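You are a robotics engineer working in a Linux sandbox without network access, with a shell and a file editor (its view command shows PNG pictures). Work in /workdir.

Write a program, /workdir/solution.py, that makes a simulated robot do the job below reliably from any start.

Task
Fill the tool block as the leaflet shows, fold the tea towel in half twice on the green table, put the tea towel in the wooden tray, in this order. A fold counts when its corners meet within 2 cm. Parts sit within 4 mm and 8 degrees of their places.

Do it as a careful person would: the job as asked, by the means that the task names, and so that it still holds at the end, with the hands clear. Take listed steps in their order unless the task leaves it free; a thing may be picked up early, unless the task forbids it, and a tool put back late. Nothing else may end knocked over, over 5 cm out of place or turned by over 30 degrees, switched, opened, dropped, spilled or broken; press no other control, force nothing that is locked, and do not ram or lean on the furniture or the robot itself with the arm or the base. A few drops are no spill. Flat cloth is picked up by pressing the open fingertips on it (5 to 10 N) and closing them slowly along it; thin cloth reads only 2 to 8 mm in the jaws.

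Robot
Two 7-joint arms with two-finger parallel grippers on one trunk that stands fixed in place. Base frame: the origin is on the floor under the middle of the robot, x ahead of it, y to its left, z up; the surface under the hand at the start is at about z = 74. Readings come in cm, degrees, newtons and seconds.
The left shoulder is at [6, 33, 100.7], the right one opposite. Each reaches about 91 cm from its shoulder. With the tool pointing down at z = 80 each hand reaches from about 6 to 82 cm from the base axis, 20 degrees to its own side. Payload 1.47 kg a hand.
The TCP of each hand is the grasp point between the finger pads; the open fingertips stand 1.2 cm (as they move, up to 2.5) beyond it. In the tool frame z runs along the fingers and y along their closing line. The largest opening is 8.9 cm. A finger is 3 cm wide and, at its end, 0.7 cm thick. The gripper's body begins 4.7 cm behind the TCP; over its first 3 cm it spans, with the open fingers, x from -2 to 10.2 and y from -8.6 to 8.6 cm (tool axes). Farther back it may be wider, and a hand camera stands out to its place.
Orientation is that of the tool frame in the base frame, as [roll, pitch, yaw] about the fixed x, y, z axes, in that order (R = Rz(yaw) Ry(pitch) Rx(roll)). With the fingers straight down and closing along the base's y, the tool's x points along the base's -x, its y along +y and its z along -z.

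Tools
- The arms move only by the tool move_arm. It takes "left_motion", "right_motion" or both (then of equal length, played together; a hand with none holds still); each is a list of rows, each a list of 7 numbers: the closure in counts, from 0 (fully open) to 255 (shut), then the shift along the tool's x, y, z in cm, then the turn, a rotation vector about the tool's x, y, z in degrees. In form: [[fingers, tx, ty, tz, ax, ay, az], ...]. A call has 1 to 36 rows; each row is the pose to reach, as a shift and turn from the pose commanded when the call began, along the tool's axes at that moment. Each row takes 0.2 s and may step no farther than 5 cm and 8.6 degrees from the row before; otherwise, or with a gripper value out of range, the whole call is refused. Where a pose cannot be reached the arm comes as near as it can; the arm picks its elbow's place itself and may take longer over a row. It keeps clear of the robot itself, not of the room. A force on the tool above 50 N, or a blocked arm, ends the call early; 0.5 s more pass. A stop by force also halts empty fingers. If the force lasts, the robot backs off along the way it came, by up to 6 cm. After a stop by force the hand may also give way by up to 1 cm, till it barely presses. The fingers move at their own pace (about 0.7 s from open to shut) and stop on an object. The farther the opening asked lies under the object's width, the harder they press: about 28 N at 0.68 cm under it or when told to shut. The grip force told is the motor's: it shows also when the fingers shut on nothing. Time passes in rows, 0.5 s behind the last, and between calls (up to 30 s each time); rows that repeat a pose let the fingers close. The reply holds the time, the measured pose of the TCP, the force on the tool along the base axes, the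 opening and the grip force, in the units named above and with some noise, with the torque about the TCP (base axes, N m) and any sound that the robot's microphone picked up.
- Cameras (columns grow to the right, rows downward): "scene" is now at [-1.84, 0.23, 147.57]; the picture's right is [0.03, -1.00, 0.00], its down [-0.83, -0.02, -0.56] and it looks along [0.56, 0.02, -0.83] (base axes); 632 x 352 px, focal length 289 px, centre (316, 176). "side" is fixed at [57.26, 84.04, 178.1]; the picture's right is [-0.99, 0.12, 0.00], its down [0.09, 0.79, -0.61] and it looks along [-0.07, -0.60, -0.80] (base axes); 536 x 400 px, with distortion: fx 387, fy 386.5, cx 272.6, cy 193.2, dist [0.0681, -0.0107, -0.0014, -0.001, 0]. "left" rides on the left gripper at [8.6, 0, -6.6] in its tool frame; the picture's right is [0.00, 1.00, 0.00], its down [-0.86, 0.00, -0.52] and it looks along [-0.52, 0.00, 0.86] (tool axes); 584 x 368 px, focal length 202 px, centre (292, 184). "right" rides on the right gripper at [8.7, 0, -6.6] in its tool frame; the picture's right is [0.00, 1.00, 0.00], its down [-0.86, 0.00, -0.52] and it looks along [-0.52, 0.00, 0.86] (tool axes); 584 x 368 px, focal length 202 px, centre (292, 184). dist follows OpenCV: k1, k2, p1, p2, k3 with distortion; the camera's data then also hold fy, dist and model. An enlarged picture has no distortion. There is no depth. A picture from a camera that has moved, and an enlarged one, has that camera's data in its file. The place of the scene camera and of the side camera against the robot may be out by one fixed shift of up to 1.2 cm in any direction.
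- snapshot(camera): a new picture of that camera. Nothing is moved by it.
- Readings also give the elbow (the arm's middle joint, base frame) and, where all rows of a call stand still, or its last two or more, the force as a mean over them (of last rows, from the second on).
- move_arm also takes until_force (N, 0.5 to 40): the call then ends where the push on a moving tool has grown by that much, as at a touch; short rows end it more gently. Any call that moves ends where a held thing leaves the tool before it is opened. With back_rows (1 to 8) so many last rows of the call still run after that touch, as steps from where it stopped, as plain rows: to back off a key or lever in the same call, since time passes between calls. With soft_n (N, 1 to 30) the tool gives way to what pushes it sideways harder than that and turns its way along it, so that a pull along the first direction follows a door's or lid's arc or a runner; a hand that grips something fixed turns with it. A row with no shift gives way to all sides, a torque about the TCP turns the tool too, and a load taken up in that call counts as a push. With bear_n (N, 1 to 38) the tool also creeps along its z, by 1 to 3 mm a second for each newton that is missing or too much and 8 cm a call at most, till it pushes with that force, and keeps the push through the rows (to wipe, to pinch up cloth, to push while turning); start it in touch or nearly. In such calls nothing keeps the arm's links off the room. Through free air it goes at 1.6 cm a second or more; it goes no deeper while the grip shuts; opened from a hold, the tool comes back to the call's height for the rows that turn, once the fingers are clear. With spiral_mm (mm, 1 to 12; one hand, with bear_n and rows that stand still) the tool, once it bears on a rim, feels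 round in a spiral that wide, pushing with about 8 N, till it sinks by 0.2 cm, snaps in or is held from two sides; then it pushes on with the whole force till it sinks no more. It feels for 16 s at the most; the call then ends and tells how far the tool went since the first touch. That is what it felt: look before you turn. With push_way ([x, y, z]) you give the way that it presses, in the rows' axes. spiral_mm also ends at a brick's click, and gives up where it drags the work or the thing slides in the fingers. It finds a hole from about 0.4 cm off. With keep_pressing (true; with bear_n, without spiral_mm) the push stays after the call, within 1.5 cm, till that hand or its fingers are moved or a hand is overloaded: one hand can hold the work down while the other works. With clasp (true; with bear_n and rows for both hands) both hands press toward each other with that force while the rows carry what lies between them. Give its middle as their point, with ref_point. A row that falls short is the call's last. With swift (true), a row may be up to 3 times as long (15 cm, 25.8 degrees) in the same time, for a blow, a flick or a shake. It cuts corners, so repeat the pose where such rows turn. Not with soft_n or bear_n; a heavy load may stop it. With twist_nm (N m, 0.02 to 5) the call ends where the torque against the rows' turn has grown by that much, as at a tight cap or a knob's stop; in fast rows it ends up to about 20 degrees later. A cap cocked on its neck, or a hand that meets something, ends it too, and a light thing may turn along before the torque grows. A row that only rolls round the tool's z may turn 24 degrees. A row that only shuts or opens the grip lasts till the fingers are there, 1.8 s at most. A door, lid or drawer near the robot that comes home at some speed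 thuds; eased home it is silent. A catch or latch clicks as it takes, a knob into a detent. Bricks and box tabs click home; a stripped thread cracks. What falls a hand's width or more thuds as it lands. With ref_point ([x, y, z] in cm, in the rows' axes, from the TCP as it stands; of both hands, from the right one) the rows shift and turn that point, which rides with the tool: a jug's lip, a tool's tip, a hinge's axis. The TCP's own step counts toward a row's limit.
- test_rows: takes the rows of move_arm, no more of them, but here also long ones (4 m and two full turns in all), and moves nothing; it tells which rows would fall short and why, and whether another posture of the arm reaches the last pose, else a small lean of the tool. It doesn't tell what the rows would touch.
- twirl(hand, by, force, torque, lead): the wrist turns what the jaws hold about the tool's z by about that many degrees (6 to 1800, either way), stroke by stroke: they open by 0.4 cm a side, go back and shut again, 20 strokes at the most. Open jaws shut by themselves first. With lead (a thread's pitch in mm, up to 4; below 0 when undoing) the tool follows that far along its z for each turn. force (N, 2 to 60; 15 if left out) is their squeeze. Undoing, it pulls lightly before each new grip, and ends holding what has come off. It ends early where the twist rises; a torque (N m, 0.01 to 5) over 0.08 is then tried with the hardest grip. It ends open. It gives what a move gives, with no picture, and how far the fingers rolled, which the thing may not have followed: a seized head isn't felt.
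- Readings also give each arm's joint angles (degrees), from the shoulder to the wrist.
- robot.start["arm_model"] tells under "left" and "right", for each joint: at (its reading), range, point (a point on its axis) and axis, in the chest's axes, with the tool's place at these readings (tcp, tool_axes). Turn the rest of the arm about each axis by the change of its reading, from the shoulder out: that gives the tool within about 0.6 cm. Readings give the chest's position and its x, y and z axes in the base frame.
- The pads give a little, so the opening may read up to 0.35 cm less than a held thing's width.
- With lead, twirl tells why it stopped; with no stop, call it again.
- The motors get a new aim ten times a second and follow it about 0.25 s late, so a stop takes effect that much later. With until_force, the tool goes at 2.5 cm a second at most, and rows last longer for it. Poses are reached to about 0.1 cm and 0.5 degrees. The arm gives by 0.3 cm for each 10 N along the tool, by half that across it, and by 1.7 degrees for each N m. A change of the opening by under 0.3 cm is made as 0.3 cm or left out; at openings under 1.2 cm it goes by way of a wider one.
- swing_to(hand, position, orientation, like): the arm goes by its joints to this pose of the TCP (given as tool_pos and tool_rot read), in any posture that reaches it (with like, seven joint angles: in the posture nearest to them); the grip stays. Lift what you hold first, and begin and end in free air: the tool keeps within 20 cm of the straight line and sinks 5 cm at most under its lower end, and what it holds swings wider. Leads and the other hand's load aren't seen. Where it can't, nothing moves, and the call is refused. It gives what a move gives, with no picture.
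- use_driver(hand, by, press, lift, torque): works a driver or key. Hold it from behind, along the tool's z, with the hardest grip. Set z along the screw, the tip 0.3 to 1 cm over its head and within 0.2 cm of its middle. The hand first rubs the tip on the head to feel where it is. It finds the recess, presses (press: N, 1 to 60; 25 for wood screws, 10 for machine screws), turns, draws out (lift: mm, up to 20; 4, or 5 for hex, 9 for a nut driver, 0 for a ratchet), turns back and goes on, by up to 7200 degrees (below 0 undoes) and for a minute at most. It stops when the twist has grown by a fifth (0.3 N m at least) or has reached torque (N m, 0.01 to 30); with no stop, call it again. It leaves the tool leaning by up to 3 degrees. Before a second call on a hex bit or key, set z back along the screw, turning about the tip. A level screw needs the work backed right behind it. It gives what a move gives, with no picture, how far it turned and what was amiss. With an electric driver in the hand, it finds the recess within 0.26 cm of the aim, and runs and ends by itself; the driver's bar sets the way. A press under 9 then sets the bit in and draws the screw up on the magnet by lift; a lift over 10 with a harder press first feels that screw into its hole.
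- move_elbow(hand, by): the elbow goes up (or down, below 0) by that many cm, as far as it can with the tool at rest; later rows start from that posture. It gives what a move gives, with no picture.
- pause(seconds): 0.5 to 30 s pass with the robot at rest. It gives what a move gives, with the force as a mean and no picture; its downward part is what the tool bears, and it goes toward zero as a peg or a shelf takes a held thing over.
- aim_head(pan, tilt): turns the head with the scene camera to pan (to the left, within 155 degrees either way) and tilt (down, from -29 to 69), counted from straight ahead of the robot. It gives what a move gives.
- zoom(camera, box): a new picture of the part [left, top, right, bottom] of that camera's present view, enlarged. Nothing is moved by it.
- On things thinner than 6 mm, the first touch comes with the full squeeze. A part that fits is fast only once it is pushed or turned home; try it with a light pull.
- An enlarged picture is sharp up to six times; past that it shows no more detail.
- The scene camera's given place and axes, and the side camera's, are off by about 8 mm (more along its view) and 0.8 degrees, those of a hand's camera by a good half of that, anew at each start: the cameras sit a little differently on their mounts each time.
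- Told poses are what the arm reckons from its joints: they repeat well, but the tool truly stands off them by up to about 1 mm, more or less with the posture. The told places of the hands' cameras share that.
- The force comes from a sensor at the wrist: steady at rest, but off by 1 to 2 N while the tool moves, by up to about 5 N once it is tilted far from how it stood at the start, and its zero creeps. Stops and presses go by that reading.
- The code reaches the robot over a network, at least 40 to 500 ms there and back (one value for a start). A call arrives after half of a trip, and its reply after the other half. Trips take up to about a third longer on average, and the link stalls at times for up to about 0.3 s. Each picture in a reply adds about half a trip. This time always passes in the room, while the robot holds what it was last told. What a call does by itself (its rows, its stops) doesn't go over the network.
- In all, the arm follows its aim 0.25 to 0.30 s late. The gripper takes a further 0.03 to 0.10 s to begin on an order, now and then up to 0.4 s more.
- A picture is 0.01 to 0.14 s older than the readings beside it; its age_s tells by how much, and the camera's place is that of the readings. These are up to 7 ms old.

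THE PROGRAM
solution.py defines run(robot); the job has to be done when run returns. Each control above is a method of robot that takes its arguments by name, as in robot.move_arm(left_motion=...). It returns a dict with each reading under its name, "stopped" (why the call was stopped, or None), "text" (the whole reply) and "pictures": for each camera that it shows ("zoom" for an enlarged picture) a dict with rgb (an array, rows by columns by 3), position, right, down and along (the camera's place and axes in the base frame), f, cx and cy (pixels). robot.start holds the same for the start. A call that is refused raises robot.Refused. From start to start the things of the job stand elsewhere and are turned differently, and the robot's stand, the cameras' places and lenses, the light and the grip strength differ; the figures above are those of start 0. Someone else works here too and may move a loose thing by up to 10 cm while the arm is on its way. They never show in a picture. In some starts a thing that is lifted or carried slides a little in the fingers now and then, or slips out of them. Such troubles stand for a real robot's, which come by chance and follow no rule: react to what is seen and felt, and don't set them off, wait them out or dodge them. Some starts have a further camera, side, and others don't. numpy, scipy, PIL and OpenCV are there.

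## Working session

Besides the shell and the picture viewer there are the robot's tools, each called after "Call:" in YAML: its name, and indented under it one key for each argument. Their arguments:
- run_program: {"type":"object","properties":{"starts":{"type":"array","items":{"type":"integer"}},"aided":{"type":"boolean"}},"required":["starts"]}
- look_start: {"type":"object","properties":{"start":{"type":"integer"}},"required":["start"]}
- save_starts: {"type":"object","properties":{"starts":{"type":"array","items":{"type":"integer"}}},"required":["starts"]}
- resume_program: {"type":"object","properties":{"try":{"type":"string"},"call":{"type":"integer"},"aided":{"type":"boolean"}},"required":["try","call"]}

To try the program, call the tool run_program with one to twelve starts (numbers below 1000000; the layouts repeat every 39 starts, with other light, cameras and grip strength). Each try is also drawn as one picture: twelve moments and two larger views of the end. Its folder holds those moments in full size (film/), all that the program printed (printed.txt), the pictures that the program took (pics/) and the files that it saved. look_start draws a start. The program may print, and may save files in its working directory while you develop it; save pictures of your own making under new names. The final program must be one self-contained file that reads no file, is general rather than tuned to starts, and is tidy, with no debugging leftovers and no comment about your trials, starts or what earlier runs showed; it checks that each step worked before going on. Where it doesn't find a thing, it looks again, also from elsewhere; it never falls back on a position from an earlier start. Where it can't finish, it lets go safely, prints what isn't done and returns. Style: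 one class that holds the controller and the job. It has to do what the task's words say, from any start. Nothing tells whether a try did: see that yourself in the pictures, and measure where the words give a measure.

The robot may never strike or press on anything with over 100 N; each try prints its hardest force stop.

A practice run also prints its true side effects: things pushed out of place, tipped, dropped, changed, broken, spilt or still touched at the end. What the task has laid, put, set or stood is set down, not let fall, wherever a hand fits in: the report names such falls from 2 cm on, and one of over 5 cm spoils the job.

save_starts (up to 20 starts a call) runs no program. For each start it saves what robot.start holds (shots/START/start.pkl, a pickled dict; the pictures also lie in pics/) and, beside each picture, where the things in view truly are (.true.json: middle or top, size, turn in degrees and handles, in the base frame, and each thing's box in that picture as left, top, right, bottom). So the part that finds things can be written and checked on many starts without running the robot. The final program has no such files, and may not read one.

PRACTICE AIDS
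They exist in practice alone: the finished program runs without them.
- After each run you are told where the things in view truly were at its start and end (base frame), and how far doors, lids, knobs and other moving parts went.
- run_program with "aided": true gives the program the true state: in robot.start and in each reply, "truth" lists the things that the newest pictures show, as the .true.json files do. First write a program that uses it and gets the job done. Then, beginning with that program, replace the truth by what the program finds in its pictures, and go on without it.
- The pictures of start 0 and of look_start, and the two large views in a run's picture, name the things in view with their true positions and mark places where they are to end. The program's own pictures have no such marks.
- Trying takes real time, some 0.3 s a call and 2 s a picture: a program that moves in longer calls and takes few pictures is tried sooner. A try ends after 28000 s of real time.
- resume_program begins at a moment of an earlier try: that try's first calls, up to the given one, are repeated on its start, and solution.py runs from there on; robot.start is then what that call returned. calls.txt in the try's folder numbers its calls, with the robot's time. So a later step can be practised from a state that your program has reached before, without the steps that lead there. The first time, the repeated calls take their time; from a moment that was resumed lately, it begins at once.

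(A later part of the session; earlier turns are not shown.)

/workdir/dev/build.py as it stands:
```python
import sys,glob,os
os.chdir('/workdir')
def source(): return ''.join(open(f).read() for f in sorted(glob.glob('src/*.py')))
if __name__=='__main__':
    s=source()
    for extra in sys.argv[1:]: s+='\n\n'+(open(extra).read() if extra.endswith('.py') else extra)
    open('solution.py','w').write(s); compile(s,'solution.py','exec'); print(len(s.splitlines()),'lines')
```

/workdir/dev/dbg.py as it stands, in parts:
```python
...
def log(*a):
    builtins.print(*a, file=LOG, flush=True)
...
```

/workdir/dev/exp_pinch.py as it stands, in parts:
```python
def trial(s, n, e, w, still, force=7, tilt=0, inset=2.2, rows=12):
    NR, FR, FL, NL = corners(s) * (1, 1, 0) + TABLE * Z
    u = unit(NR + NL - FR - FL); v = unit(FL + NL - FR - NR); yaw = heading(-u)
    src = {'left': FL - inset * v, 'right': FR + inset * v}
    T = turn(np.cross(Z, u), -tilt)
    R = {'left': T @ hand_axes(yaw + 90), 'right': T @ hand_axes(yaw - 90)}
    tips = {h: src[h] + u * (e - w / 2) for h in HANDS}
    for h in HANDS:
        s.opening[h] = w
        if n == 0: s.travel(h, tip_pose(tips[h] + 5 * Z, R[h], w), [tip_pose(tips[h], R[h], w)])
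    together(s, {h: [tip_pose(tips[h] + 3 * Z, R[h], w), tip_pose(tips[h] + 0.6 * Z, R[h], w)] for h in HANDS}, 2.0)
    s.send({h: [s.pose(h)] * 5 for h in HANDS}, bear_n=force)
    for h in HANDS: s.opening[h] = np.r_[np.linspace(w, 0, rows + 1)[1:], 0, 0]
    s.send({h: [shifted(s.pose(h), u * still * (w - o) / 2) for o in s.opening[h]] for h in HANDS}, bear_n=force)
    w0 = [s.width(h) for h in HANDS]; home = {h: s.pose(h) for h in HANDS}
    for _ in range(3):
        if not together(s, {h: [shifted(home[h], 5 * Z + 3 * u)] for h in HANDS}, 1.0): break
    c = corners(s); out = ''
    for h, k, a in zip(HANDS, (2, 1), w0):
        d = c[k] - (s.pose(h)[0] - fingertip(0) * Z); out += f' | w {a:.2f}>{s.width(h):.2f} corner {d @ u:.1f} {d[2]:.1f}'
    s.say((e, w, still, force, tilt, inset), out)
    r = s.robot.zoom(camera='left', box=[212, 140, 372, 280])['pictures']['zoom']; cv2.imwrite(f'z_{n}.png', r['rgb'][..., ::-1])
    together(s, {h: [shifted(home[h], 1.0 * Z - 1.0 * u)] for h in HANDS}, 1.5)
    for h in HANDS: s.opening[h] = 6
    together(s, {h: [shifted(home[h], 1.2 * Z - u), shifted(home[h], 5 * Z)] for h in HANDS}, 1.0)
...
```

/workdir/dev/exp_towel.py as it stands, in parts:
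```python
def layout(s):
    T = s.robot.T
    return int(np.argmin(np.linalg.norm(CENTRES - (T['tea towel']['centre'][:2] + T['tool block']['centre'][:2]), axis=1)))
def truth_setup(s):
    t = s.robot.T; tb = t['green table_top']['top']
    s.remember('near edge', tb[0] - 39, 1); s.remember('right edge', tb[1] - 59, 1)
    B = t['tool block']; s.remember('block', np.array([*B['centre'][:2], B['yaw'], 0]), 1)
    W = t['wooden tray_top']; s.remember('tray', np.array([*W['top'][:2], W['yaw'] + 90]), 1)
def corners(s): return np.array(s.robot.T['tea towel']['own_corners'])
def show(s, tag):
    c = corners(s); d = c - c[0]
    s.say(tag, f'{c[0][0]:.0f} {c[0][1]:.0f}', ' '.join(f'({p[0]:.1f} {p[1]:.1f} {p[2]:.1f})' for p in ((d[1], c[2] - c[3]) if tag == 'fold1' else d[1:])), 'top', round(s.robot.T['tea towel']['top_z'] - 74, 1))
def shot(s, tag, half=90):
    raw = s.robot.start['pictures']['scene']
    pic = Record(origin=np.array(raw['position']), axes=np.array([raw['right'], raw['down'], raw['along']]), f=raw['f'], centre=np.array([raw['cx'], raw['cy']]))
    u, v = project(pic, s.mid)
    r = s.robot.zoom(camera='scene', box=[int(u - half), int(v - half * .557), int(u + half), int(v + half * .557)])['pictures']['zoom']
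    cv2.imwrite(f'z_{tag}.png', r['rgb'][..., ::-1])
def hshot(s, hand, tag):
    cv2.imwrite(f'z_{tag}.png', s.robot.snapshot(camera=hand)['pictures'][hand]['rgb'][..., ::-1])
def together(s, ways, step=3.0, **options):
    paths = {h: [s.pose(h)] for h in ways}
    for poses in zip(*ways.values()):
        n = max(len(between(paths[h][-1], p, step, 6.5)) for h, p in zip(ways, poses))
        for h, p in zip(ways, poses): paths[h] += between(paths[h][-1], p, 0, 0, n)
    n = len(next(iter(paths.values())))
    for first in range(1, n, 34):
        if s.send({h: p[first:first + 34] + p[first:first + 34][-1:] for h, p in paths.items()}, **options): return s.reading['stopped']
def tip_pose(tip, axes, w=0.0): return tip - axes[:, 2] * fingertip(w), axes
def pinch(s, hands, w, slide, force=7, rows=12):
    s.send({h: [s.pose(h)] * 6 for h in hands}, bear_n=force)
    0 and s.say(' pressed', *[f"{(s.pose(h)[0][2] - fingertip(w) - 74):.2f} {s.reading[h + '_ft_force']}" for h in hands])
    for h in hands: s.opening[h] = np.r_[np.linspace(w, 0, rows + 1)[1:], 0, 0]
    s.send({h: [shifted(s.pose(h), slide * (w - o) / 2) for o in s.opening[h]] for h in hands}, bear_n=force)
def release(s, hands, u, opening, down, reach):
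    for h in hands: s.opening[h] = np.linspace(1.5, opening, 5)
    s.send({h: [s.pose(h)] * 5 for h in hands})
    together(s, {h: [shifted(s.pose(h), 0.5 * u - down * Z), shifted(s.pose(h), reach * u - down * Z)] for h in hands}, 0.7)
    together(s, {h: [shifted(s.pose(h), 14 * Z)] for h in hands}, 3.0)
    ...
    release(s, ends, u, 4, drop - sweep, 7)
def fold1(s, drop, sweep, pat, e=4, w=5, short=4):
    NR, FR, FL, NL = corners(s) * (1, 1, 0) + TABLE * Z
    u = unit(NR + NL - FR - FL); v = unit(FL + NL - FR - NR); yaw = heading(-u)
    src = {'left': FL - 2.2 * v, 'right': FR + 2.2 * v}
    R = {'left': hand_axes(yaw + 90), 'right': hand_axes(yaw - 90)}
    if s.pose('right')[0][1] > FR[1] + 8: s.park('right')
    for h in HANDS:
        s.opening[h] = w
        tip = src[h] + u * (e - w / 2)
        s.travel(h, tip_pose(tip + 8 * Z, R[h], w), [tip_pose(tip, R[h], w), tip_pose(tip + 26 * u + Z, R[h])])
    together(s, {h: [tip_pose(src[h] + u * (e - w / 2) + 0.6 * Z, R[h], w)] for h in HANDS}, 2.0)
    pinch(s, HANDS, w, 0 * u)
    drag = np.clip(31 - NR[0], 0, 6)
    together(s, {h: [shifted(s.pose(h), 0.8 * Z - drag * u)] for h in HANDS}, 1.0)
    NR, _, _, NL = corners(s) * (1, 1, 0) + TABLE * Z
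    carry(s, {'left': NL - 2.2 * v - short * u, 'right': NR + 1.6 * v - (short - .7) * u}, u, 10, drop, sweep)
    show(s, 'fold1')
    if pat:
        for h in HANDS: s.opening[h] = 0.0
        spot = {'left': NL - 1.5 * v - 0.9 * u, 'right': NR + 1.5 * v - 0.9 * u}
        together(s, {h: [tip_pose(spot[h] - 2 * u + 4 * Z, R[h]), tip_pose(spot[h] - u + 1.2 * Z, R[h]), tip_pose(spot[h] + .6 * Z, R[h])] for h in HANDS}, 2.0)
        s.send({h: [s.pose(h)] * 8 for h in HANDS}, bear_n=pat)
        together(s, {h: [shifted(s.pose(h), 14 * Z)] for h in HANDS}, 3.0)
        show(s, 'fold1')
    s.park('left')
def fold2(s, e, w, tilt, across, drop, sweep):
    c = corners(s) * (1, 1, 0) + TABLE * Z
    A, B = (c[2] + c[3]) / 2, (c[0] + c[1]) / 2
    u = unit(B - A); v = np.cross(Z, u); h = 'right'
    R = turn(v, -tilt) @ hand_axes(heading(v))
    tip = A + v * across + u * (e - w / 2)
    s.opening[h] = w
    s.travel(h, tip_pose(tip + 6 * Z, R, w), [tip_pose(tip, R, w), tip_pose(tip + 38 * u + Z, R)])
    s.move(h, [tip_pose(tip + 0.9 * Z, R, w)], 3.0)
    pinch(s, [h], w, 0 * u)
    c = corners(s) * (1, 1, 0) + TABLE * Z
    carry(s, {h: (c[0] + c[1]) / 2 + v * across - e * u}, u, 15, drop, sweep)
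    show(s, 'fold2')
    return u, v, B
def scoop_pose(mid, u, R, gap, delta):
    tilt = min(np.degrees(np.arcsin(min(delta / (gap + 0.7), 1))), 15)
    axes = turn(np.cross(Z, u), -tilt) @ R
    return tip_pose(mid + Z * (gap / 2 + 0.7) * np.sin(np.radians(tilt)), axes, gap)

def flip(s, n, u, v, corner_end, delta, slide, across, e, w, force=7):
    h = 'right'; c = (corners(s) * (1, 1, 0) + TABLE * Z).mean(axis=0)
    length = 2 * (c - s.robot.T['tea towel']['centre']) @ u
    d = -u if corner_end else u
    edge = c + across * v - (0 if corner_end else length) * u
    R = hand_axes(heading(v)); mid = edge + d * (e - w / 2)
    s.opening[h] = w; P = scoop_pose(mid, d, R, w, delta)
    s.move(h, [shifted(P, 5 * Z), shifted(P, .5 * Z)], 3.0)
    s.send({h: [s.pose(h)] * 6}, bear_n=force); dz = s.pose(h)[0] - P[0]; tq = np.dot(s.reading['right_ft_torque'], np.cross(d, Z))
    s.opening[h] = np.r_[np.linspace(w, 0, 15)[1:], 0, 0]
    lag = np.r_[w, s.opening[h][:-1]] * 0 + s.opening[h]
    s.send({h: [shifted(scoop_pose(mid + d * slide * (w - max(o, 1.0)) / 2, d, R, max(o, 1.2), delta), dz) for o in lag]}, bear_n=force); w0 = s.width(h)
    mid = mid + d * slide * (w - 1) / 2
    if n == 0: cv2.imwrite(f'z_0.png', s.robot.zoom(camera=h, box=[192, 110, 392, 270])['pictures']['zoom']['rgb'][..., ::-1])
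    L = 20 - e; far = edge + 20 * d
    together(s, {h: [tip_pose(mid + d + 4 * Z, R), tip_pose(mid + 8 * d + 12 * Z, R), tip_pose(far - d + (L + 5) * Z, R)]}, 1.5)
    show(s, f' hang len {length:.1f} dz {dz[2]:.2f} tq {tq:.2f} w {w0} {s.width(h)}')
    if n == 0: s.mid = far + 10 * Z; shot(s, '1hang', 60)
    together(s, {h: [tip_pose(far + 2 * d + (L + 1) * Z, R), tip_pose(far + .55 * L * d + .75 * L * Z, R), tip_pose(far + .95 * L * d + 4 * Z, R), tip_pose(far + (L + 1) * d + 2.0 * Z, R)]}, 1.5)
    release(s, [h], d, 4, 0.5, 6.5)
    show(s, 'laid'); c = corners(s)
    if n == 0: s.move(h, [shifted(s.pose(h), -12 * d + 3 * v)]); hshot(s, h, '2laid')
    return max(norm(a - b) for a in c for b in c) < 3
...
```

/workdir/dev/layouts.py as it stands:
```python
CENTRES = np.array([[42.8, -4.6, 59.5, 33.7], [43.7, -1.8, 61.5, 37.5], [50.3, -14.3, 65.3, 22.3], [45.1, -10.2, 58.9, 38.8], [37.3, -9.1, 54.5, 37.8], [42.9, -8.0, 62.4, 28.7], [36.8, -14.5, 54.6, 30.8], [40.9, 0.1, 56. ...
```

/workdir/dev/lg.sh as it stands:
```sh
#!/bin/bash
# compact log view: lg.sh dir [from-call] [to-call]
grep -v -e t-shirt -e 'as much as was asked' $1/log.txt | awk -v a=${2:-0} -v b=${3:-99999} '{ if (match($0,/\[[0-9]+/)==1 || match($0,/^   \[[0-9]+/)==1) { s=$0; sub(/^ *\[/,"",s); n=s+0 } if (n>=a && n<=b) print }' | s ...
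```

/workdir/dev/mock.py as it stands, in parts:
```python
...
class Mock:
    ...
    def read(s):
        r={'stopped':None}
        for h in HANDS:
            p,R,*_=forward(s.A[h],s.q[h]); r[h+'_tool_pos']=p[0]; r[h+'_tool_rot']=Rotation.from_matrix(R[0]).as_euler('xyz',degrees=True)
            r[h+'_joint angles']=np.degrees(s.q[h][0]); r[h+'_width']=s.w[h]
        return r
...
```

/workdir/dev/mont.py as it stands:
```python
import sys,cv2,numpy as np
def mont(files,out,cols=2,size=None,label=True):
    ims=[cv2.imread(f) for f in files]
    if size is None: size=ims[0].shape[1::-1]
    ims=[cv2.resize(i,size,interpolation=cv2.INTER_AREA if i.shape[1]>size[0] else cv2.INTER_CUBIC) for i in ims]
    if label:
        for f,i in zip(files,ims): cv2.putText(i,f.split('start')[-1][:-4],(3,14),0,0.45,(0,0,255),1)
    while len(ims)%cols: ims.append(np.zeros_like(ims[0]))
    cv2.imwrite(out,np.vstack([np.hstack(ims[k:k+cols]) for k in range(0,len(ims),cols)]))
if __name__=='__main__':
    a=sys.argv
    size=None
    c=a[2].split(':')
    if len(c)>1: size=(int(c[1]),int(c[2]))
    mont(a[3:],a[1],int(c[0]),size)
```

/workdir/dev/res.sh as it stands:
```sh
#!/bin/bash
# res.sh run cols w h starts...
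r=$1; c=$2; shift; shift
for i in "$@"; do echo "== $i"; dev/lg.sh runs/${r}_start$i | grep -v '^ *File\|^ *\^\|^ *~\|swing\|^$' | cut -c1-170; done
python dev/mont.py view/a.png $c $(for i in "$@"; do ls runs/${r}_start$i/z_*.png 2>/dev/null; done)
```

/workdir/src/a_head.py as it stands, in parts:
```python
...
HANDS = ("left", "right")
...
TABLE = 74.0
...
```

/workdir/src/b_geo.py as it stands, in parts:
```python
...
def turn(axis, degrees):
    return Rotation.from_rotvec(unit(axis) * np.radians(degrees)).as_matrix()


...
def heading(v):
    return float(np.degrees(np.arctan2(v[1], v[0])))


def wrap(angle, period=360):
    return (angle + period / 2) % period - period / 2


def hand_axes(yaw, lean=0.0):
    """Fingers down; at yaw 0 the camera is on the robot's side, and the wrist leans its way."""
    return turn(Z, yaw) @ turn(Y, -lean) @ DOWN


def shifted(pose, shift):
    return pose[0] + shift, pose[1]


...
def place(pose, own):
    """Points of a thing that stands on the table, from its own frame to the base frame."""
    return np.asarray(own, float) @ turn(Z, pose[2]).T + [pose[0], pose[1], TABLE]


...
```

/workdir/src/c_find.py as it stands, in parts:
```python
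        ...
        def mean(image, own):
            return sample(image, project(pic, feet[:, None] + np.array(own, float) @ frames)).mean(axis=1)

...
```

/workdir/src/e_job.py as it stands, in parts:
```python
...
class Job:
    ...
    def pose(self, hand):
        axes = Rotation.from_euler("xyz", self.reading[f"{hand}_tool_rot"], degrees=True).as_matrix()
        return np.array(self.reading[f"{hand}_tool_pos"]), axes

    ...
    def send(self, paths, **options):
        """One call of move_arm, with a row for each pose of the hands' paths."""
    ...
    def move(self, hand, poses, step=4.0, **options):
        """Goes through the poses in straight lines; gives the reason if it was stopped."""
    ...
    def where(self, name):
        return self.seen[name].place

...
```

View /workdir/view/a.png

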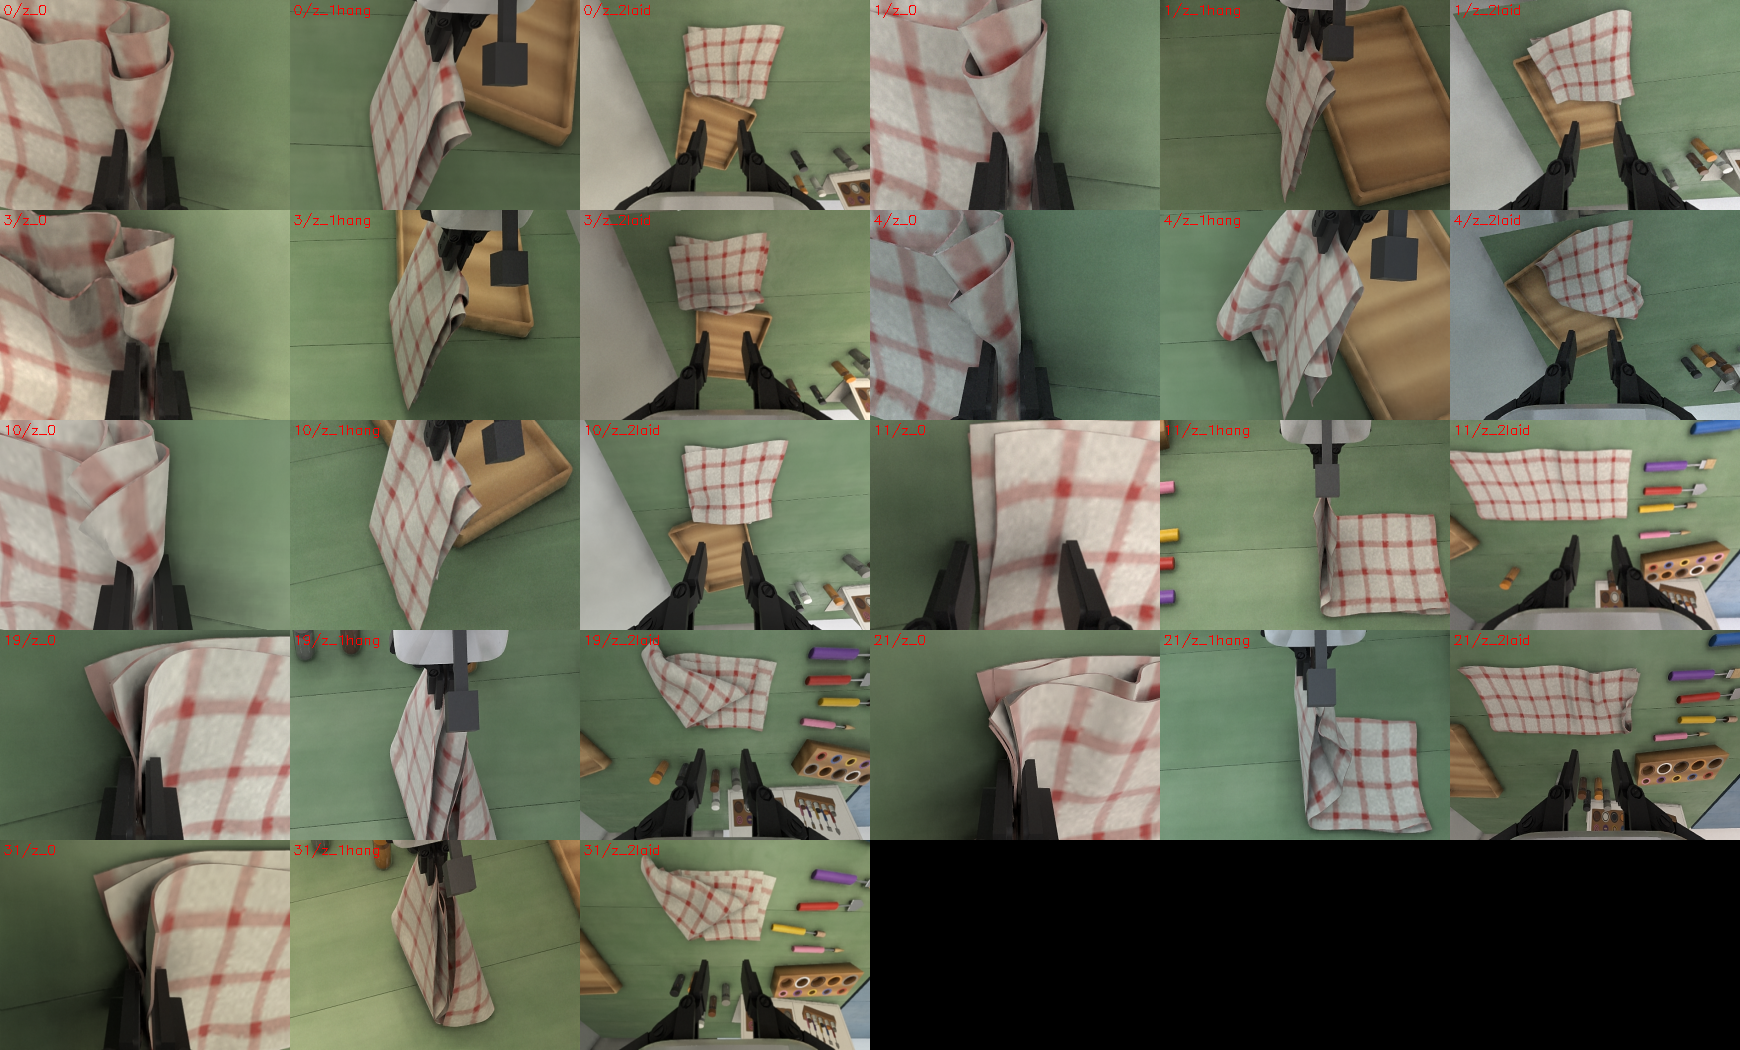

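```bash
cd /workdir && python - <<'E'
s=open('dev/exp_towel.py').read()
s=s[:s.index('def flip(')]
s=s.replace("def fold1(s, drop, sweep, pat, e=4, w=5, short=4):","def fold1(s, drop, sweep, pat, e=4, w=5, short=4, inset=2.2, slide=0):")
s=s.replace("'right': FR + 2.2 * v}","'right': FR + inset * v}").replace("NR + 1.6 * v - (short - .7) * u}","NR + (inset - .3) * v - (short - .3) * u}")
s=s.replace("    pinch(s, HANDS, w, 0 * u)\n","    pinch(s, HANDS, w, slide * u)\n")
s+='''
def grab(s, edge, d, R, delta, e, w, slide=1, force=7):
    h = 'right'; mid = edge + d * (e - w / 2)
    s.opening[h] = w; P = scoop_pose(mid, d, R, w, delta)
    s.move(h, [shifted(P, 8 * Z), shifted(P, .5 * Z)], 3.0)
    s.send({h: [s.pose(h)] * 6}, bear_n=force); dz = s.pose(h)[0] - P[0]; tq = np.dot(s.reading['right_ft_torque'], np.cross(d, Z))
    s.opening[h] = np.r_[np.linspace(w, 0, 15)[1:], 0, 0]
    s.send({h: [shifted(scoop_pose(mid + d * slide * (w - max(o, 1.0)) / 2, d, R, max(o, 1.2), delta), dz) for o in s.opening[h]]}, bear_n=force)
    show(s, f' grab dz {dz[2]:.2f} tq {tq:.2f} w {s.width(h)}')
    cv2.imwrite(f'z_0.png', s.robot.zoom(camera=h, box=[152, 70, 432, 270])['pictures']['zoom']['rgb'][..., ::-1])
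    return mid + d * slide * (w - 1) / 2
def to_tray(s, u, v, side, mode, delta, across, e, w, sweep):
    h = 'right'; c = (corners(s) * (1, 1, 0) + TABLE * Z).mean(axis=0)
    length = 2 * (c - s.robot.T['tea towel']['centre']) @ u
    tray = s.where('tray'); T = place(tray, (0, 0, 0)); a = turn(Z, wrap(tray[2], 180)) @ X
    if side == 'crease':
        d, edge, R, full, fwd = u, c + across * v - length * u, hand_axes(heading(v)), length, a
    else:
        width = 2 * (s.robot.T['tea towel']['centre'] - c) @ v
        d, edge, R, full, fwd = -v, c + (width - .3) * v - across * u, hand_axes(heading(u)), width, np.cross(a, Z)
    mid = grab(s, edge, d, R, delta, e, w); L = full - e + 0.5
    R2 = turn(Z, wrap(heading(fwd) - heading(-d))) @ R
    end = T + fwd * (L - full / 2)
    if mode == 'hang':
        tail = end - fwd * (L + 2.0)
        together(s, {h: [tip_pose(mid + d + 4 * Z, R), tip_pose(mid + .3 * L * d + .8 * L * Z, R), tip_pose(mid + .7 * L * d + (L + 3) * Z, R), tip_pose(mid + .7 * L * d + (L + 6) * Z, R), tip_pose(tail + (L + 6) * Z, R2)]}, 1.5)
        show(s, f' hang {s.width(h)} tail {(corners(s) - tail) @ fwd} z {corners(s)[:, 2] - 74}')
        s.mid = tail + 10 * Z; shot(s, '1hang', 60)
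        way = [tail + (L + 1.5) * Z] + [tail + fwd * ((L + .5) * np.sin(t) + 1.5 * t / 1.45) + Z * (0.5 + (L + .5) * np.cos(t)) for t in np.radians([12, 28, 45, 60, 75])] + [end + 2.5 * Z]
        together(s, {h: [tip_pose(p, R2) for p in way]}, 1.2)
    else:
        p0, p1, p2, p3 = mid, mid - 8 * d, T - 26 * fwd, T - 12 * fwd
        way = []
        for t in np.linspace(0, 1, 10):
            p = (1 - t) ** 3 * p0 + 3 * t * (1 - t) ** 2 * p1 + 3 * t * t * (1 - t) * p2 + t ** 3 * p3
            way.append(tip_pose(p + Z * min(2.5 + 8 * t, 5.5), turn(Z, t * wrap(heading(fwd) - heading(-d))) @ R))
        together(s, {h: way + [tip_pose(T - 6 * fwd + 5.5 * Z, R2)]}, 1.5); show(s, f' drag {s.width(h)}')
        s.mid = T - 12 * fwd; shot(s, '1hang', 60)
        together(s, {h: [tip_pose(end - 2 * fwd + 4.5 * Z, R2), tip_pose(end + 2.5 * Z, R2)]}, 1.5)
    show(s, f' down {s.width(h)}')
    if sweep: release(s, [h], fwd, 3.5, 0.4, sweep)
    else:
        s.opening[h] = np.linspace(1.5, 4.5, 5); s.send({h: [s.pose(h)] * 5}); s.move(h, [shifted(s.pose(h), 14 * Z)], 2)
    show(s, f"laid off {(s.robot.T['tea towel']['centre'] - T) @ np.array([fwd, np.cross(Z, fwd), Z]).T} {s.robot.T['tea towel']['size']}")
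    s.move(h, [(T + 20 * Z + R2 @ X * -1, R2)]); hshot(s, h, '2laid')
def MAIN(s):
    truth_setup(s); del s.seen['block']; i = layout(s)
    P, F = {0: (('crease', 'hang', .6, 6.5, 3.5, 5, 0), dict(inset=1.0)), 1: (('crease', 'hang', .6, 5, 3.5, 5, 2), dict(inset=3.5)), 3: (('crease', 'hang', .7, 7.5, 4.5, 6, 0), dict(inset=5)),
         10: (('far', 'drag', .9, 9.5, 4, 5.5, 0), dict(slide=1)), 11: (('far', 'drag', .7, 8, 3.5, 5, 2), dict(slide=.5)), 21: (('far', 'hang', .8, 9.5, 4, 5.5, 0), dict(slide=-.5))}[i]
    log(P, F); fold1(s, 1.2, .9, 0, **F); u, v, B = fold2(s, 4, 5, 1, 6, 2, 1.5)
    to_tray(s, u, v, *P)
'''
open('dev/exp_towel.py','w').write(s)
E
python dev/build.py dev/dbg.py dev/layouts.py dev/exp_towel.py
```

```text
1636 lines
```

Call:
run_program:
  starts: [0,1,3,10,11,21]
  aided: true

```text
start 0: the program ran to its end; ended at 112 s after 32 calls; force stops 0; side effects: none; picture: runs/018_start0/film.png
truly, at the start (base frame, cm): tool block middle [59.5, 33.7, 76.0], turned 89.0 degrees; little spade middle [41.1, 30.8, 74.7], turned -174.0 degrees; little rake middle [29.5, 25.2, 74.7], turned -180.0 degrees; little tamper middle [45.3, 33.1, 74.7], turned -180.0 degrees; little brush middle [35.3, 31.6, 74.7], turned 179.0 degrees; little dibber middle [50.7, 32.6, 74.7], turned 167.0 degrees; gravel vial middle [66.4, 6.8, 77.0], turned 146.0 degrees; sand vial middle [83.0, -2.7, 77.0], turned 166.0 degrees; charcoal vial middle [67.6, -9.2, 77.0], turned -148.0 degrees; chalk vial middle [84.6, 5.7, 77.0], turned 20.0 degrees; bark vial middle [64.5, 16.8, 77.0], turned -86.0 degrees; tea towel middle [42.8, -4.6, 74.1], its own corners [[28.8, -25.6, 74.1], [56.9, -24.7, 74.1], [56.2, 15.5, 74.1], [28.1,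 14.7, 74.1]], 100% lying open; green table top [66.5, 0.0, 74.0], turned 90.0 degrees; wooden tray top [58.4, -40.9, 74.5], turned 70.0 degrees; wooden tray middle [58.4, -40.9, 75.4], turned -110.0 degrees
truly, at the end (base frame, cm): tool block middle [59.5, 33.7, 76.0], turned 89.0 degrees; little spade middle [41.1, 30.8, 74.7], turned -174.0 degrees; little rake middle [29.5, 25.2, 74.7], turned -180.0 degrees; little tamper middle [45.3, 33.1, 74.7], turned -180.0 degrees; little brush middle [35.3, 31.6, 74.7], turned 179.0 degrees; little dibber middle [50.7, 32.6, 74.7], turned 167.0 degrees; gravel vial middle [66.4, 6.8, 77.0], turned 146.0 degrees; sand vial middle [83.0, -2.7, 77.0], turned 166.0 degrees; charcoal vial middle [67.6, -9.2, 77.0], turned -148.0 degrees; chalk vial middle [84.6, 5.7, 77.0], turned 20.0 degrees; bark vial middle [64.5, 16.8, 77.0], turned -86.0 degrees; tea towel middle [59.0, -41.2, 75.2], its own corners [[55.0, -29.7, 74.6], [52.0, -31.6, 75.0], [49.8, -33.5, 74.6], [52.7, -33.0, 75.2]], 28% lying open; green table top [66.5, 0.0, 74.0], turned 90.0 degrees; wooden tray top [58.4, -40.9, 74.5], turned 70.0 degrees; wooden tray middle [58.4, -40.9, 75.4], turned -110.0 degrees

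start 1: the program ran to its end; ended at 105 s after 31 calls; force stops 0; side effects: none; picture: runs/018_start1/film.png
truly, at the start (base frame, cm): tool block middle [61.5, 37.5, 76.0], turned -90.0 degrees; little spade middle [40.7, 29.3, 74.7], turned 171.0 degrees; little rake middle [31.8, 28.1, 74.7], turned 173.0 degrees; little tamper middle [45.3, 33.1, 74.7], turned -180.0 degrees; little brush middle [36.1, 31.4, 74.7], turned -180.0 degrees; little dibber middle [50.0, 26.7, 74.7], turned 167.0 degrees; gravel vial middle [78.3, -8.0, 77.0], turned -59.0 degrees; sand vial middle [63.2, -1.7, 77.0], turned -170.0 degrees; charcoal vial middle [73.3, -16.1, 77.0], turned 92.0 degrees; chalk vial middle [69.7, 6.3, 77.0], turned 8.0 degrees; bark vial middle [69.9, -1.0, 77.0], turned 100.0 degrees; tea towel middle [43.7, -1.8, 74.1], its own corners [[27.3, -21.0, 74.1], [55.3, -23.5, 74.1], [59.4, 16.6, 74.1], [31.4, 19.1, 74.1]], 100% lying open; green table top [66.5, 0.0, 74.0], turned 90.0 degrees; wooden tray top [46.1, -38.9, 74.5], turned 99.0 degrees; wooden tray middle [46.1, -38.9, 75.4], turned -81.0 degrees; tool block leaflet middle [78.3, 31.2, 87.3], turned -90.0 degrees
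truly, at the end (base frame, cm): tool block middle [61.5, 37.5, 76.0], turned -90.0 degrees; little spade middle [40.7, 29.3, 74.7], turned 171.0 degrees; little rake middle [31.8, 28.1, 74.7], turned 173.0 degrees; little tamper middle [45.3, 33.1, 74.7], turned -180.0 degrees; little brush middle [36.1, 31.4, 74.7], turned -180.0 degrees; little dibber middle [50.0, 26.7, 74.7], turned 167.0 degrees; gravel vial middle [78.3, -8.0, 77.0], turned -59.0 degrees; sand vial middle [63.2, -1.7, 77.0], turned -170.0 degrees; charcoal vial middle [73.3, -16.1, 77.0], turned 92.0 degrees; chalk vial middle [69.7, 6.3, 77.0], turned 8.0 degrees; bark vial middle [69.9, -1.0, 77.0], turned 100.0 degrees; tea towel middle [46.6, -39.2, 75.1], its own corners [[37.5, -33.5, 74.6], [37.2, -34.4, 74.8], [35.5, -32.8, 74.6], [38.1, -32.1, 75.3]], 28% lying open; green table top [66.5, 0.0, 74.0], turned 90.0 degrees; wooden tray top [46.1, -38.9, 74.5], turned 99.0 degrees; wooden tray middle [46.1, -38.9, 75.4], turned -81.0 degrees

start 3: the program ran to its end; ended at 94 s after 29 calls; force stops 0; side effects: none; picture: runs/018_start3/film.png
truly, at the start (base frame, cm): tool block middle [58.9, 38.8, 76.0], turned 89.0 degrees; little spade middle [39.8, 30.2, 74.7], turned 179.0 degrees; little rake middle [29.9, 28.4, 74.7], turned 175.0 degrees; little tamper middle [44.9, 25.0, 74.7], turned 173.0 degrees; little brush middle [35.4, 26.5, 74.7], turned -177.0 degrees; little dibber middle [50.7, 29.0, 74.7], turned -172.0 degrees; gravel vial middle [62.2, 1.9, 77.0], turned -78.0 degrees; sand vial middle [67.8, -1.5, 77.0], turned -147.0 degrees; charcoal vial middle [82.6, -4.1, 77.0], turned -131.0 degrees; chalk vial middle [67.8, 6.8,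 77.0], turned 26.0 degrees; bark vial middle [77.4, -16.6, 77.0], turned 26.0 degrees; tea towel middle [45.1, -10.2, 74.1], its own corners [[30.1, -30.5, 74.1], [58.3, -30.9, 74.1], [59.4, 9.3, 74.1], [31.3, 9.7, 74.1]], 100% lying open; green table top [66.5, -5.0, 74.0], turned 90.0 degrees; wooden tray top [57.0, -43.2, 74.5], turned 79.0 degrees
truly, at the end (base frame, cm): tool block middle [58.9, 38.8, 76.0], turned 89.0 degrees; little spade middle [39.8, 30.2, 74.7], turned 179.0 degrees; little rake middle [29.9, 28.4, 74.7], turned 175.0 degrees; little tamper middle [44.9, 25.0, 74.7], turned 173.0 degrees; little brush middle [35.4, 26.5, 74.7], turned -177.0 degrees; little dibber middle [50.7, 29.0, 74.7], turned -172.0 degrees; gravel vial middle [62.2, 1.9, 77.0], turned -78.0 degrees; sand vial middle [67.8, -1.5, 77.0], turned -147.0 degrees; charcoal vial middle [82.6, -4.1, 77.0], turned -131.0 degrees; chalk vial middle [67.8, 6.8, 77.0], turned 26.0 degrees; bark vial middle [77.4, -16.6, 77.0], turned 26.0 degrees; tea towel middle [56.8, -42.6, 75.0], its own corners [[47.0, -34.3, 74.7], [46.9, -35.5, 74.8], [50.0, -34.0, 74.6], [51.0, -33.8, 75.4]], 28% lying open; green table top [66.5, -5.0, 74.0], turned 90.0 degrees; wooden tray top [57.0, -43.2, 74.5], turned 79.0 degrees; wooden tray middle [57.0, -43.2, 75.4], turned -101.0 degrees

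start 10: the program ran to its end; ended at 103 s after 33 calls; force stops 0; side effects: none; picture: runs/018_start10/film.png
truly, at the start (base frame, cm): tool block middle [58.4, 25.4, 76.0], turned -86.0 degrees; little spade middle [40.5, 24.9, 74.7], turned -175.0 degrees; little rake middle [30.4, 25.9, 74.7], turned -173.0 degrees; little tamper middle [45.3, 23.1, 74.7], turned -180.0 degrees; little brush middle [35.7, 23.7, 74.7], turned -178.0 degrees; little dibber middle [49.5, 17.4, 74.7], turned -171.0 degrees; gravel vial middle [61.7, -5.4, 77.0], turned -170.0 degrees; sand vial middle [76.2, -5.6, 77.0], turned -76.0 degrees; charcoal vial middle [79.6, -18.9, 77.0], turned -17.0 degrees; chalk vial middle [73.9, -18.1, 77.0], turned -21.0 degrees; bark vial middle [65.0, 5.0, 77.0], turned -136.0 degrees; tea towel middle [42.8, -14.1, 74.1], its own corners [[27.4, -34.1, 74.1], [55.6, -35.1, 74.1], [57.5, 5.1, 74.1], [29.4, 6.1, 74.1]], 100% lying open; green table top [66.5, -10.0, 74.0], turned 90.0 degrees; wooden tray top [57.1, -48.0, 74.5], turned 105.0 degrees; tool block leaflet middle [84.9, 22.4, 87.3], turned -85.0 degrees; wooden tray middle [57.1, -48.0, 75.4], turned -75.0 degrees
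truly, at the end (base frame, cm): tool block middle [58.4, 25.4, 76.0], turned -86.0 degrees; little spade middle [40.5, 24.9, 74.7], turned -175.0 degrees; little rake middle [30.4, 25.9, 74.7], turned -173.0 degrees; little tamper middle [45.3, 23.1, 74.7], turned -180.0 degrees; little brush middle [35.7, 23.7, 74.7], turned -178.0 degrees; little dibber middle [49.5, 17.4, 74.7], turned -171.0 degrees; gravel vial middle [61.7, -5.4, 77.0], turned -170.0 degrees; sand vial middle [76.2, -5.6, 77.0], turned -76.0 degrees; charcoal vial middle [79.6, -18.9, 77.0], turned -17.0 degrees; chalk vial middle [73.9, -18.1, 77.0], turned -21.0 degrees; bark vial middle [65.0, 5.0, 77.0], turned -136.0 degrees; tea towel middle [56.9, -47.6, 75.1], its own corners [[46.4, -41.3, 76.9], [47.5, -43.5, 74.8], [46.6, -44.0, 74.9], [46.5, -44.1, 75.5]], 28% lying open; green table top [66.5, -10.0, 74.0], turned 90.0 degrees; wooden tray top [57.1, -48.0, 74.5], turned 105.0 degrees; wooden tray middle [57.1, -48.0, 75.4], turned -75.0 degrees; folded yellow t-shirt middle [51.5, 66.8, 77.1], turned -89.0 degrees

start 11: the program ran to its end; ended at 103 s after 30 calls; force stops 0; side effects: none; picture: runs/018_start11/film.png
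truly, at the start (base frame, cm): tool block middle [61.7, 39.0, 76.0], turned 101.0 degrees; little spade middle [40.5, 30.6, 74.7], turned -180.0 degrees; little rake middle [30.1, 37.2, 74.7], turned -176.0 degrees; little tamper middle [44.3, 29.8, 74.7], turned -177.0 degrees; little brush middle [35.9, 29.7, 74.7], turned -179.0 degrees; little dibber middle [51.8, 31.9, 74.7], turned -177.0 degrees; gravel vial middle [64.1, 1.5, 77.0], turned -94.0 degrees; sand vial middle [65.2, -19.1, 77.0], turned -141.0 degrees; charcoal vial middle [79.8, -10.1, 77.0], turned -64.0 degrees; chalk vial middle [69.9, -1.9, 77.0], turned -22.0 degrees; bark vial middle [67.7, 16.5, 77.0], turned -131.0 degrees; tea towel middle [44.1, -1.5, 74.1], its own corners [[29.5, -22.1, 74.1], [57.6, -22.0, 74.1], [58.1, 18.2, 74.1], [29.9, 18.2, 74.1]], 100% lying open; green table top [66.5, 0.0, 74.0], turned 90.0 degrees; wooden tray top [45.1, -39.1, 74.5], turned 111.0 degrees; tool block leaflet middle [81.5, 31.7, 87.3], turned -90.0 degrees; wooden tray middle [45.1, -39.1, 75.4], turned -69.0 degrees
truly, at the end (base frame, cm): tool block middle [61.7, 39.0, 76.0], turned 101.0 degrees; little spade middle [40.5, 30.6, 74.7], turned -180.0 degrees; little rake middle [30.1, 37.2, 74.7], turned -176.0 degrees; little tamper middle [44.3, 29.8, 74.7], turned -177.0 degrees; little brush middle [35.9, 29.7, 74.7], turned -179.0 degrees; little dibber middle [51.8, 31.9, 74.7], turned -177.0 degrees; gravel vial middle [64.1, 1.5, 77.0], turned -94.0 degrees; sand vial middle [65.2, -19.1, 77.0], turned -141.0 degrees; charcoal vial middle [79.8, -10.1, 77.0], turned -64.0 degrees; chalk vial middle [69.9, -1.9, 77.0], turned -22.0 degrees; bark vial middle [67.7, 16.5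, 77.0], turned -131.0 degrees; tea towel middle [46.2, -38.1, 75.1], its own corners [[34.2, -33.3, 75.9], [36.2, -35.7, 74.8], [35.6, -36.1, 74.8], [36.3, -35.6, 75.4]], 29% lying open; green table top [66.5, 0.0, 74.0], turned 90.0 degrees; wooden tray top [45.1, -39.1, 74.5], turned 111.0 degrees; wooden tray middle [45.1, -39.1, 75.4], turned -69.0 degrees

start 21: the program ran to its end; ended at 93 s after 31 calls; force stops 0; side effects: none; picture: runs/018_start21/film.png
truly, at the start (base frame, cm): tool block middle [58.6, 27.5, 76.0], turned -85.0 degrees; little spade middle [40.1, 30.1, 74.7], turned -177.0 degrees; little rake middle [30.9, 32.2, 74.7], turned -178.0 degrees; little tamper middle [45.3, 31.7, 74.7], turned 179.0 degrees; little brush middle [36.1, 26.4, 74.7], turned -180.0 degrees; little dibber middle [49.4, 26.8, 74.7], turned -177.0 degrees; gravel vial middle [72.2, 6.2, 77.0], turned -147.0 degrees; sand vial middle [66.0, 3.1, 77.0], turned -88.0 degrees; charcoal vial middle [72.3, -1.3, 77.0], turned 81.0 degrees; chalk vial middle [62.8, -9.8, 77.0], turned 0.0 degrees; bark vial middle [65.4, -2.4, 77.0], turned -53.0 degrees; tea towel middle [44.7, -8.4, 74.1], its own corners [[29.9, -28.8, 74.1], [58.0, -29.1, 74.1], [58.9, 11.2, 74.1], [30.7, 11.4, 74.1]], 100% lying open; green table top [66.5, -5.0, 74.0], turned 90.0 degrees; wooden tray top [56.5, -43.7, 74.5], turned 86.0 degrees; tool block leaflet middle [88.8, 18.3, 87.3], turned -98.0 degrees
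truly, at the end (base frame, cm): tool block middle [58.6, 27.5, 76.0], turned -85.0 degrees; little spade middle [40.1, 30.1, 74.7], turned -177.0 degrees; little rake middle [30.9, 32.2, 74.7], turned -178.0 degrees; little tamper middle [45.3, 31.7, 74.7], turned 179.0 degrees; little brush middle [36.1, 26.4, 74.7], turned -180.0 degrees; little dibber middle [49.4, 26.8, 74.7], turned -177.0 degrees; gravel vial middle [72.2, 6.2, 77.0], turned -147.0 degrees; sand vial middle [66.0, 3.1, 77.0], turned -88.0 degrees; charcoal vial middle [72.3, -1.3, 77.0], turned 81.0 degrees; chalk vial middle [62.8, -9.8, 77.0], turned 0.0 degrees; bark vial middle [65.4, -2.4, 77.0], turned -53.0 degrees; tea towel middle [56.5, -43.5, 75.1], its own corners [[48.6, -33.7, 76.2], [48.9, -36.3, 74.8], [48.5, -36.4, 74.9], [49.7, -36.2, 75.2]], 29% lying open; green table top [66.5, -5.0, 74.0], turned 90.0 degrees; wooden tray top [56.5, -43.7, 74.5], turned 86.0 degrees; wooden tray middle [56.5, -43.7, 75.4], turned -94.0 degrees
```

```bash
cd /workdir && dev/res.sh 018 6:290:210 0 1 3 10 11 21 | grep -v END
```

```text
== 0
('crease', 'hang', .6, 6.5, 3.5, 5, 0) {'inset': 1.0}
[13] fold1 33 -26 (0.7 .6 1.3) (0.3 .1 1.0) top 1.9
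[22] fold2 32 -24 (0.4 .6 .2) (0.3 .0 .3) (0.1 .9 .8) top 3.0
[25] grab dz -.04 tq -.18 w 1.19 33 -25 (0.3 .6 .2) (0.2 .0 .3) (-.1 1.3 .8) top 3.6
[28] hang .33 tail [3.25 -1.48 -.29 -1.18] z [4.7 3.7 2.8 5.9] 54 -29 (-5.4 -1.0 -1.0) (-5.3 -4.2 -1.9) (-5.7 -2.7 1.2) top 24.1
[30] down .33 55 -30 (-3.0 -1.9 .5) (-5.2 -3.8 .0) (-2.2 -3.4 .6) top 5.3
Traceback (most recent call last):
KeyError: 'size'
== 1
('crease', 'hang', .6, 5, 3.5, 5, 2) {'inset': 3.5}
[11] fold1 32 -22 (0.7 .5 1.1) (0.2 -.1 .9) top 1.8
[20] fold2 33 -19 (0.3 .7 .2) (0.9 -2.8 .0) (0.4 .2 1.8) top 3.9
[23] grab dz -.11 tq -.15 w .3 33 -19 (0.4 .7 .2) (0.5 -2.2 .0) (-.2 1.0 1.6) top 3.4
[26] hang .3 tail [.51 -.61 -1.61 -2.19] z [4.4 5.3 4.4 7.6] 34 -34 (-1.0 -.9 .9) (-2.2 .3 .0) (-2.8 .4 3.2) top 24.9
[28] down .3 38 -34 (-.3 -.9 .2) (-2.0 .7 .0) (0.7 1.4 .7) top 5.4
Traceback (most recent call last):
KeyError: 'size'
== 3
('crease', 'hang', .7, 7.5, 4.5, 6, 0) {'inset': 5}
[11] fold1 32 -31 (0.4 .6 .7) (0.2 .0 1.1) top 1.9
[20] fold2 32 -29 (0.3 .5 .2) (-.2 .3 .3) (-.2 1.1 1.2) top 2.4
[23] grab dz -.09 tq -.17 w .88 32 -30 (0.3 .5 .2) (0.1 .7 .3) (0.2 2.3 1.4) top 3.4
[25] hang .36 tail [-2.3 -2.34 -.76 -2.33] z [2.1 2.3 4.8 6.4] 45 -34 (-.3 -1.3 .2) (1.6 .2 2.7) (0.1 .7 4.3) top 23.7
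[27] down .36 47 -34 (-.1 -1.2 .1) (3.0 .3 -.1) (4.0 .5 .6) top 5.7
Traceback (most recent call last):
KeyError: 'size'
== 10
('far', 'drag', .9, 9.5, 4, 5.5, 0) {'slide': 1}
[13] fold1 30 -35 (0.6 .7 1.5) (0.1 .0 1.0) top 1.9
[24] fold2 30 -33 (0.2 .7 .2) (0.2 .0 .3) (0.4 -.1 1.1) top 3.8
[27] grab dz -.18 tq -.17 w .67 29 -32 (0.5 .7 .2) (0.6 .0 .3) (0.9 .4 1.1) top 3.4
[29] drag .48 44 -33 (1.3 -2.9 .2) (0.6 -3.1 .3) (0.4 -3.1 .6) top 8.0
[31] down .48 46 -41 (1.1 -2.2 -2.0) (0.3 -2.6 -2.0) (0.2 -2.7 -1.4) top 5.3
Traceback (most recent call last):
KeyError: 'size'
== 11
('far', 'drag', .7, 8, 3.5, 5, 2) {'slide': .5}
[11] fold1 31 -22 (1.3 .8 1.8) (-.1 .0 .8) top 1.9
[20] fold2 31 -20 (0.4 .8 .2) (0.5 .2 .3) (0.5 1.0 1.0) top 2.4
[23] grab dz -.10 tq -.19 w .76 29 -20 (1.1 .7 .2) (1.2 .1 .3) (1.3 1.1 1.1) top 2.9
[25] drag .59 31 -25 (2.1 -2.6 .1) (1.5 -2.9 .2) (2.1 -2.5 .4) top 7.1
[27] down .59 34 -33 (2.1 -2.4 -1.1) (1.5 -2.7 -1.0) (2.2 -2.3 -.4) top 4.4
Traceback (most recent call last):
KeyError: 'size'
== 21
('far', 'hang', .8, 9.5, 4, 5.5, 0) {'slide': -.5}
[13] fold1 34 -29 (1.6 1.2 2.0) (0.1 .0 .9) top 2.1
[22] fold2 34 -27 (0.2 1.0 .2) (0.7 .2 .3) (0.7 1.0 1.1) top 2.4
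[25] grab dz -.10 tq -.28 w .76 33 -27 (0.5 1.0 .2) (1.0 .3 .2) (1.1 1.3 1.0) top 2.9
[27] hang .49 tail [-3.59 -2.06 -1.74 -2.73] z [.7 3.5 3.9 4.4] 49 -31 (0.9 -1.6 2.8) (0.6 -1.9 3.2) (2.0 -1.0 3.7) top 17.5
[29] down .49 49 -34 (0.5 -2.6 -1.5) (0.2 -2.6 -1.3) (1.5 -2.4 -1.2) top 4.6
Traceback (most recent call last):
KeyError: 'size'
```

View /workdir/view/a.png

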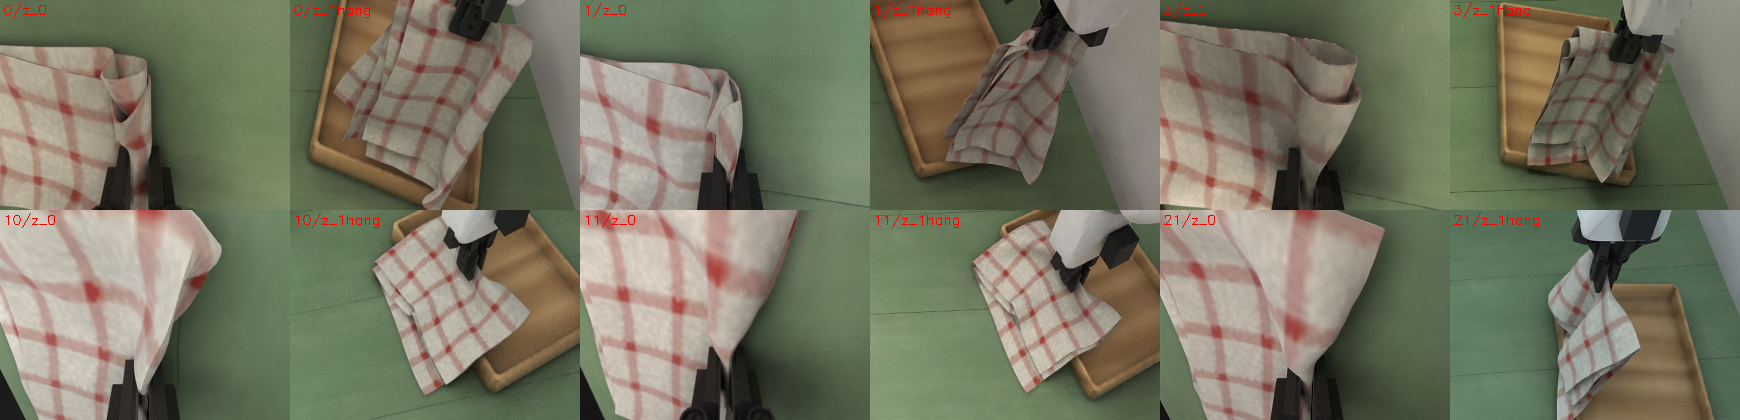

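```bash
cd /workdir && python - <<'E'
s=open('dev/exp_towel.py').read()
s=s.replace(" {s.robot.T['tea towel']['size']}","")
s=s.replace("min(delta / (gap + 0.7), 1))), 15)","min(delta / (gap + 0.7), 1))), CAP[0])")
s=s.replace("def layout(s):","CAP = [15]\ndef layout(s):")
s=s.replace("def to_tray(s, u, v, side, mode, delta, across, e, w, sweep):","def to_tray(s, u, v, side, mode, delta, across, e, w, sweep, cap, slide, force):\n    CAP[0] = cap")
s=s.replace("mid = grab(s, edge, d, R, delta, e, w);","mid = grab(s, edge, d, R, delta, e, w, slide, force);")
s=s.replace("src = {'left': FL - 2.2 * v,","src = {'left': FL - inset * v,").replace("{'left': NL - 2.2 * v - short * u,","{'left': NL - inset * v - short * u,")
s=s.replace("def fold2(s, e, w, tilt, across, drop, sweep):","def fold2(s, e, w, tilt, across, drop, sweep, slide=0):").replace("pinch(s, [h], w, 0 * u)","pinch(s, [h], w, slide * u)")
s=s[:s.index('def MAIN')]+'''
def MAIN(s):
    truth_setup(s); del s.seen['block']; i = layout(s)
    P, F, G = {0: (('far', 'drag', .45, 9, 4, 5.5, 0, 8, 1, 7), dict(inset=4.5), (2, 1)), 1: (('far', 'hang', .45, 9, 4, 5.5, 0, 15, 1, 12), dict(inset=4.5, slide=1), (2, 1)),
         3: (('far', 'drag', .5, 9, 5.5, 7, 2, 8, 1, 7), dict(inset=5.5), (2, .5)),
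         10: (('far', 'hang', .35, 9, 4, 5.5, 2, 8, 1, 10), dict(inset=5.5, slide=1), (2, .5)), 11: (('far', 'drag', .3, 9, 3, 4.5, 0, 6, 1, 7), dict(inset=4.5, slide=1), (2, 0)), 21: (('far', 'drag', .45, 9, 4, 5.5, 0, 8, 1.4, 7), dict(inset=6.5, slide=1), (3, 1))}[i]
    log(P, F, G); fold1(s, 1.2, .9, 0, **F); u, v, B = fold2(s, 4, 5, G[0], 6, 2, 1.5, G[1])
    to_tray(s, u, v, *P)
'''
open('dev/exp_towel.py','w').write(s)
E
python dev/build.py dev/dbg.py dev/layouts.py dev/exp_towel.py
```

```text
1640 lines
```

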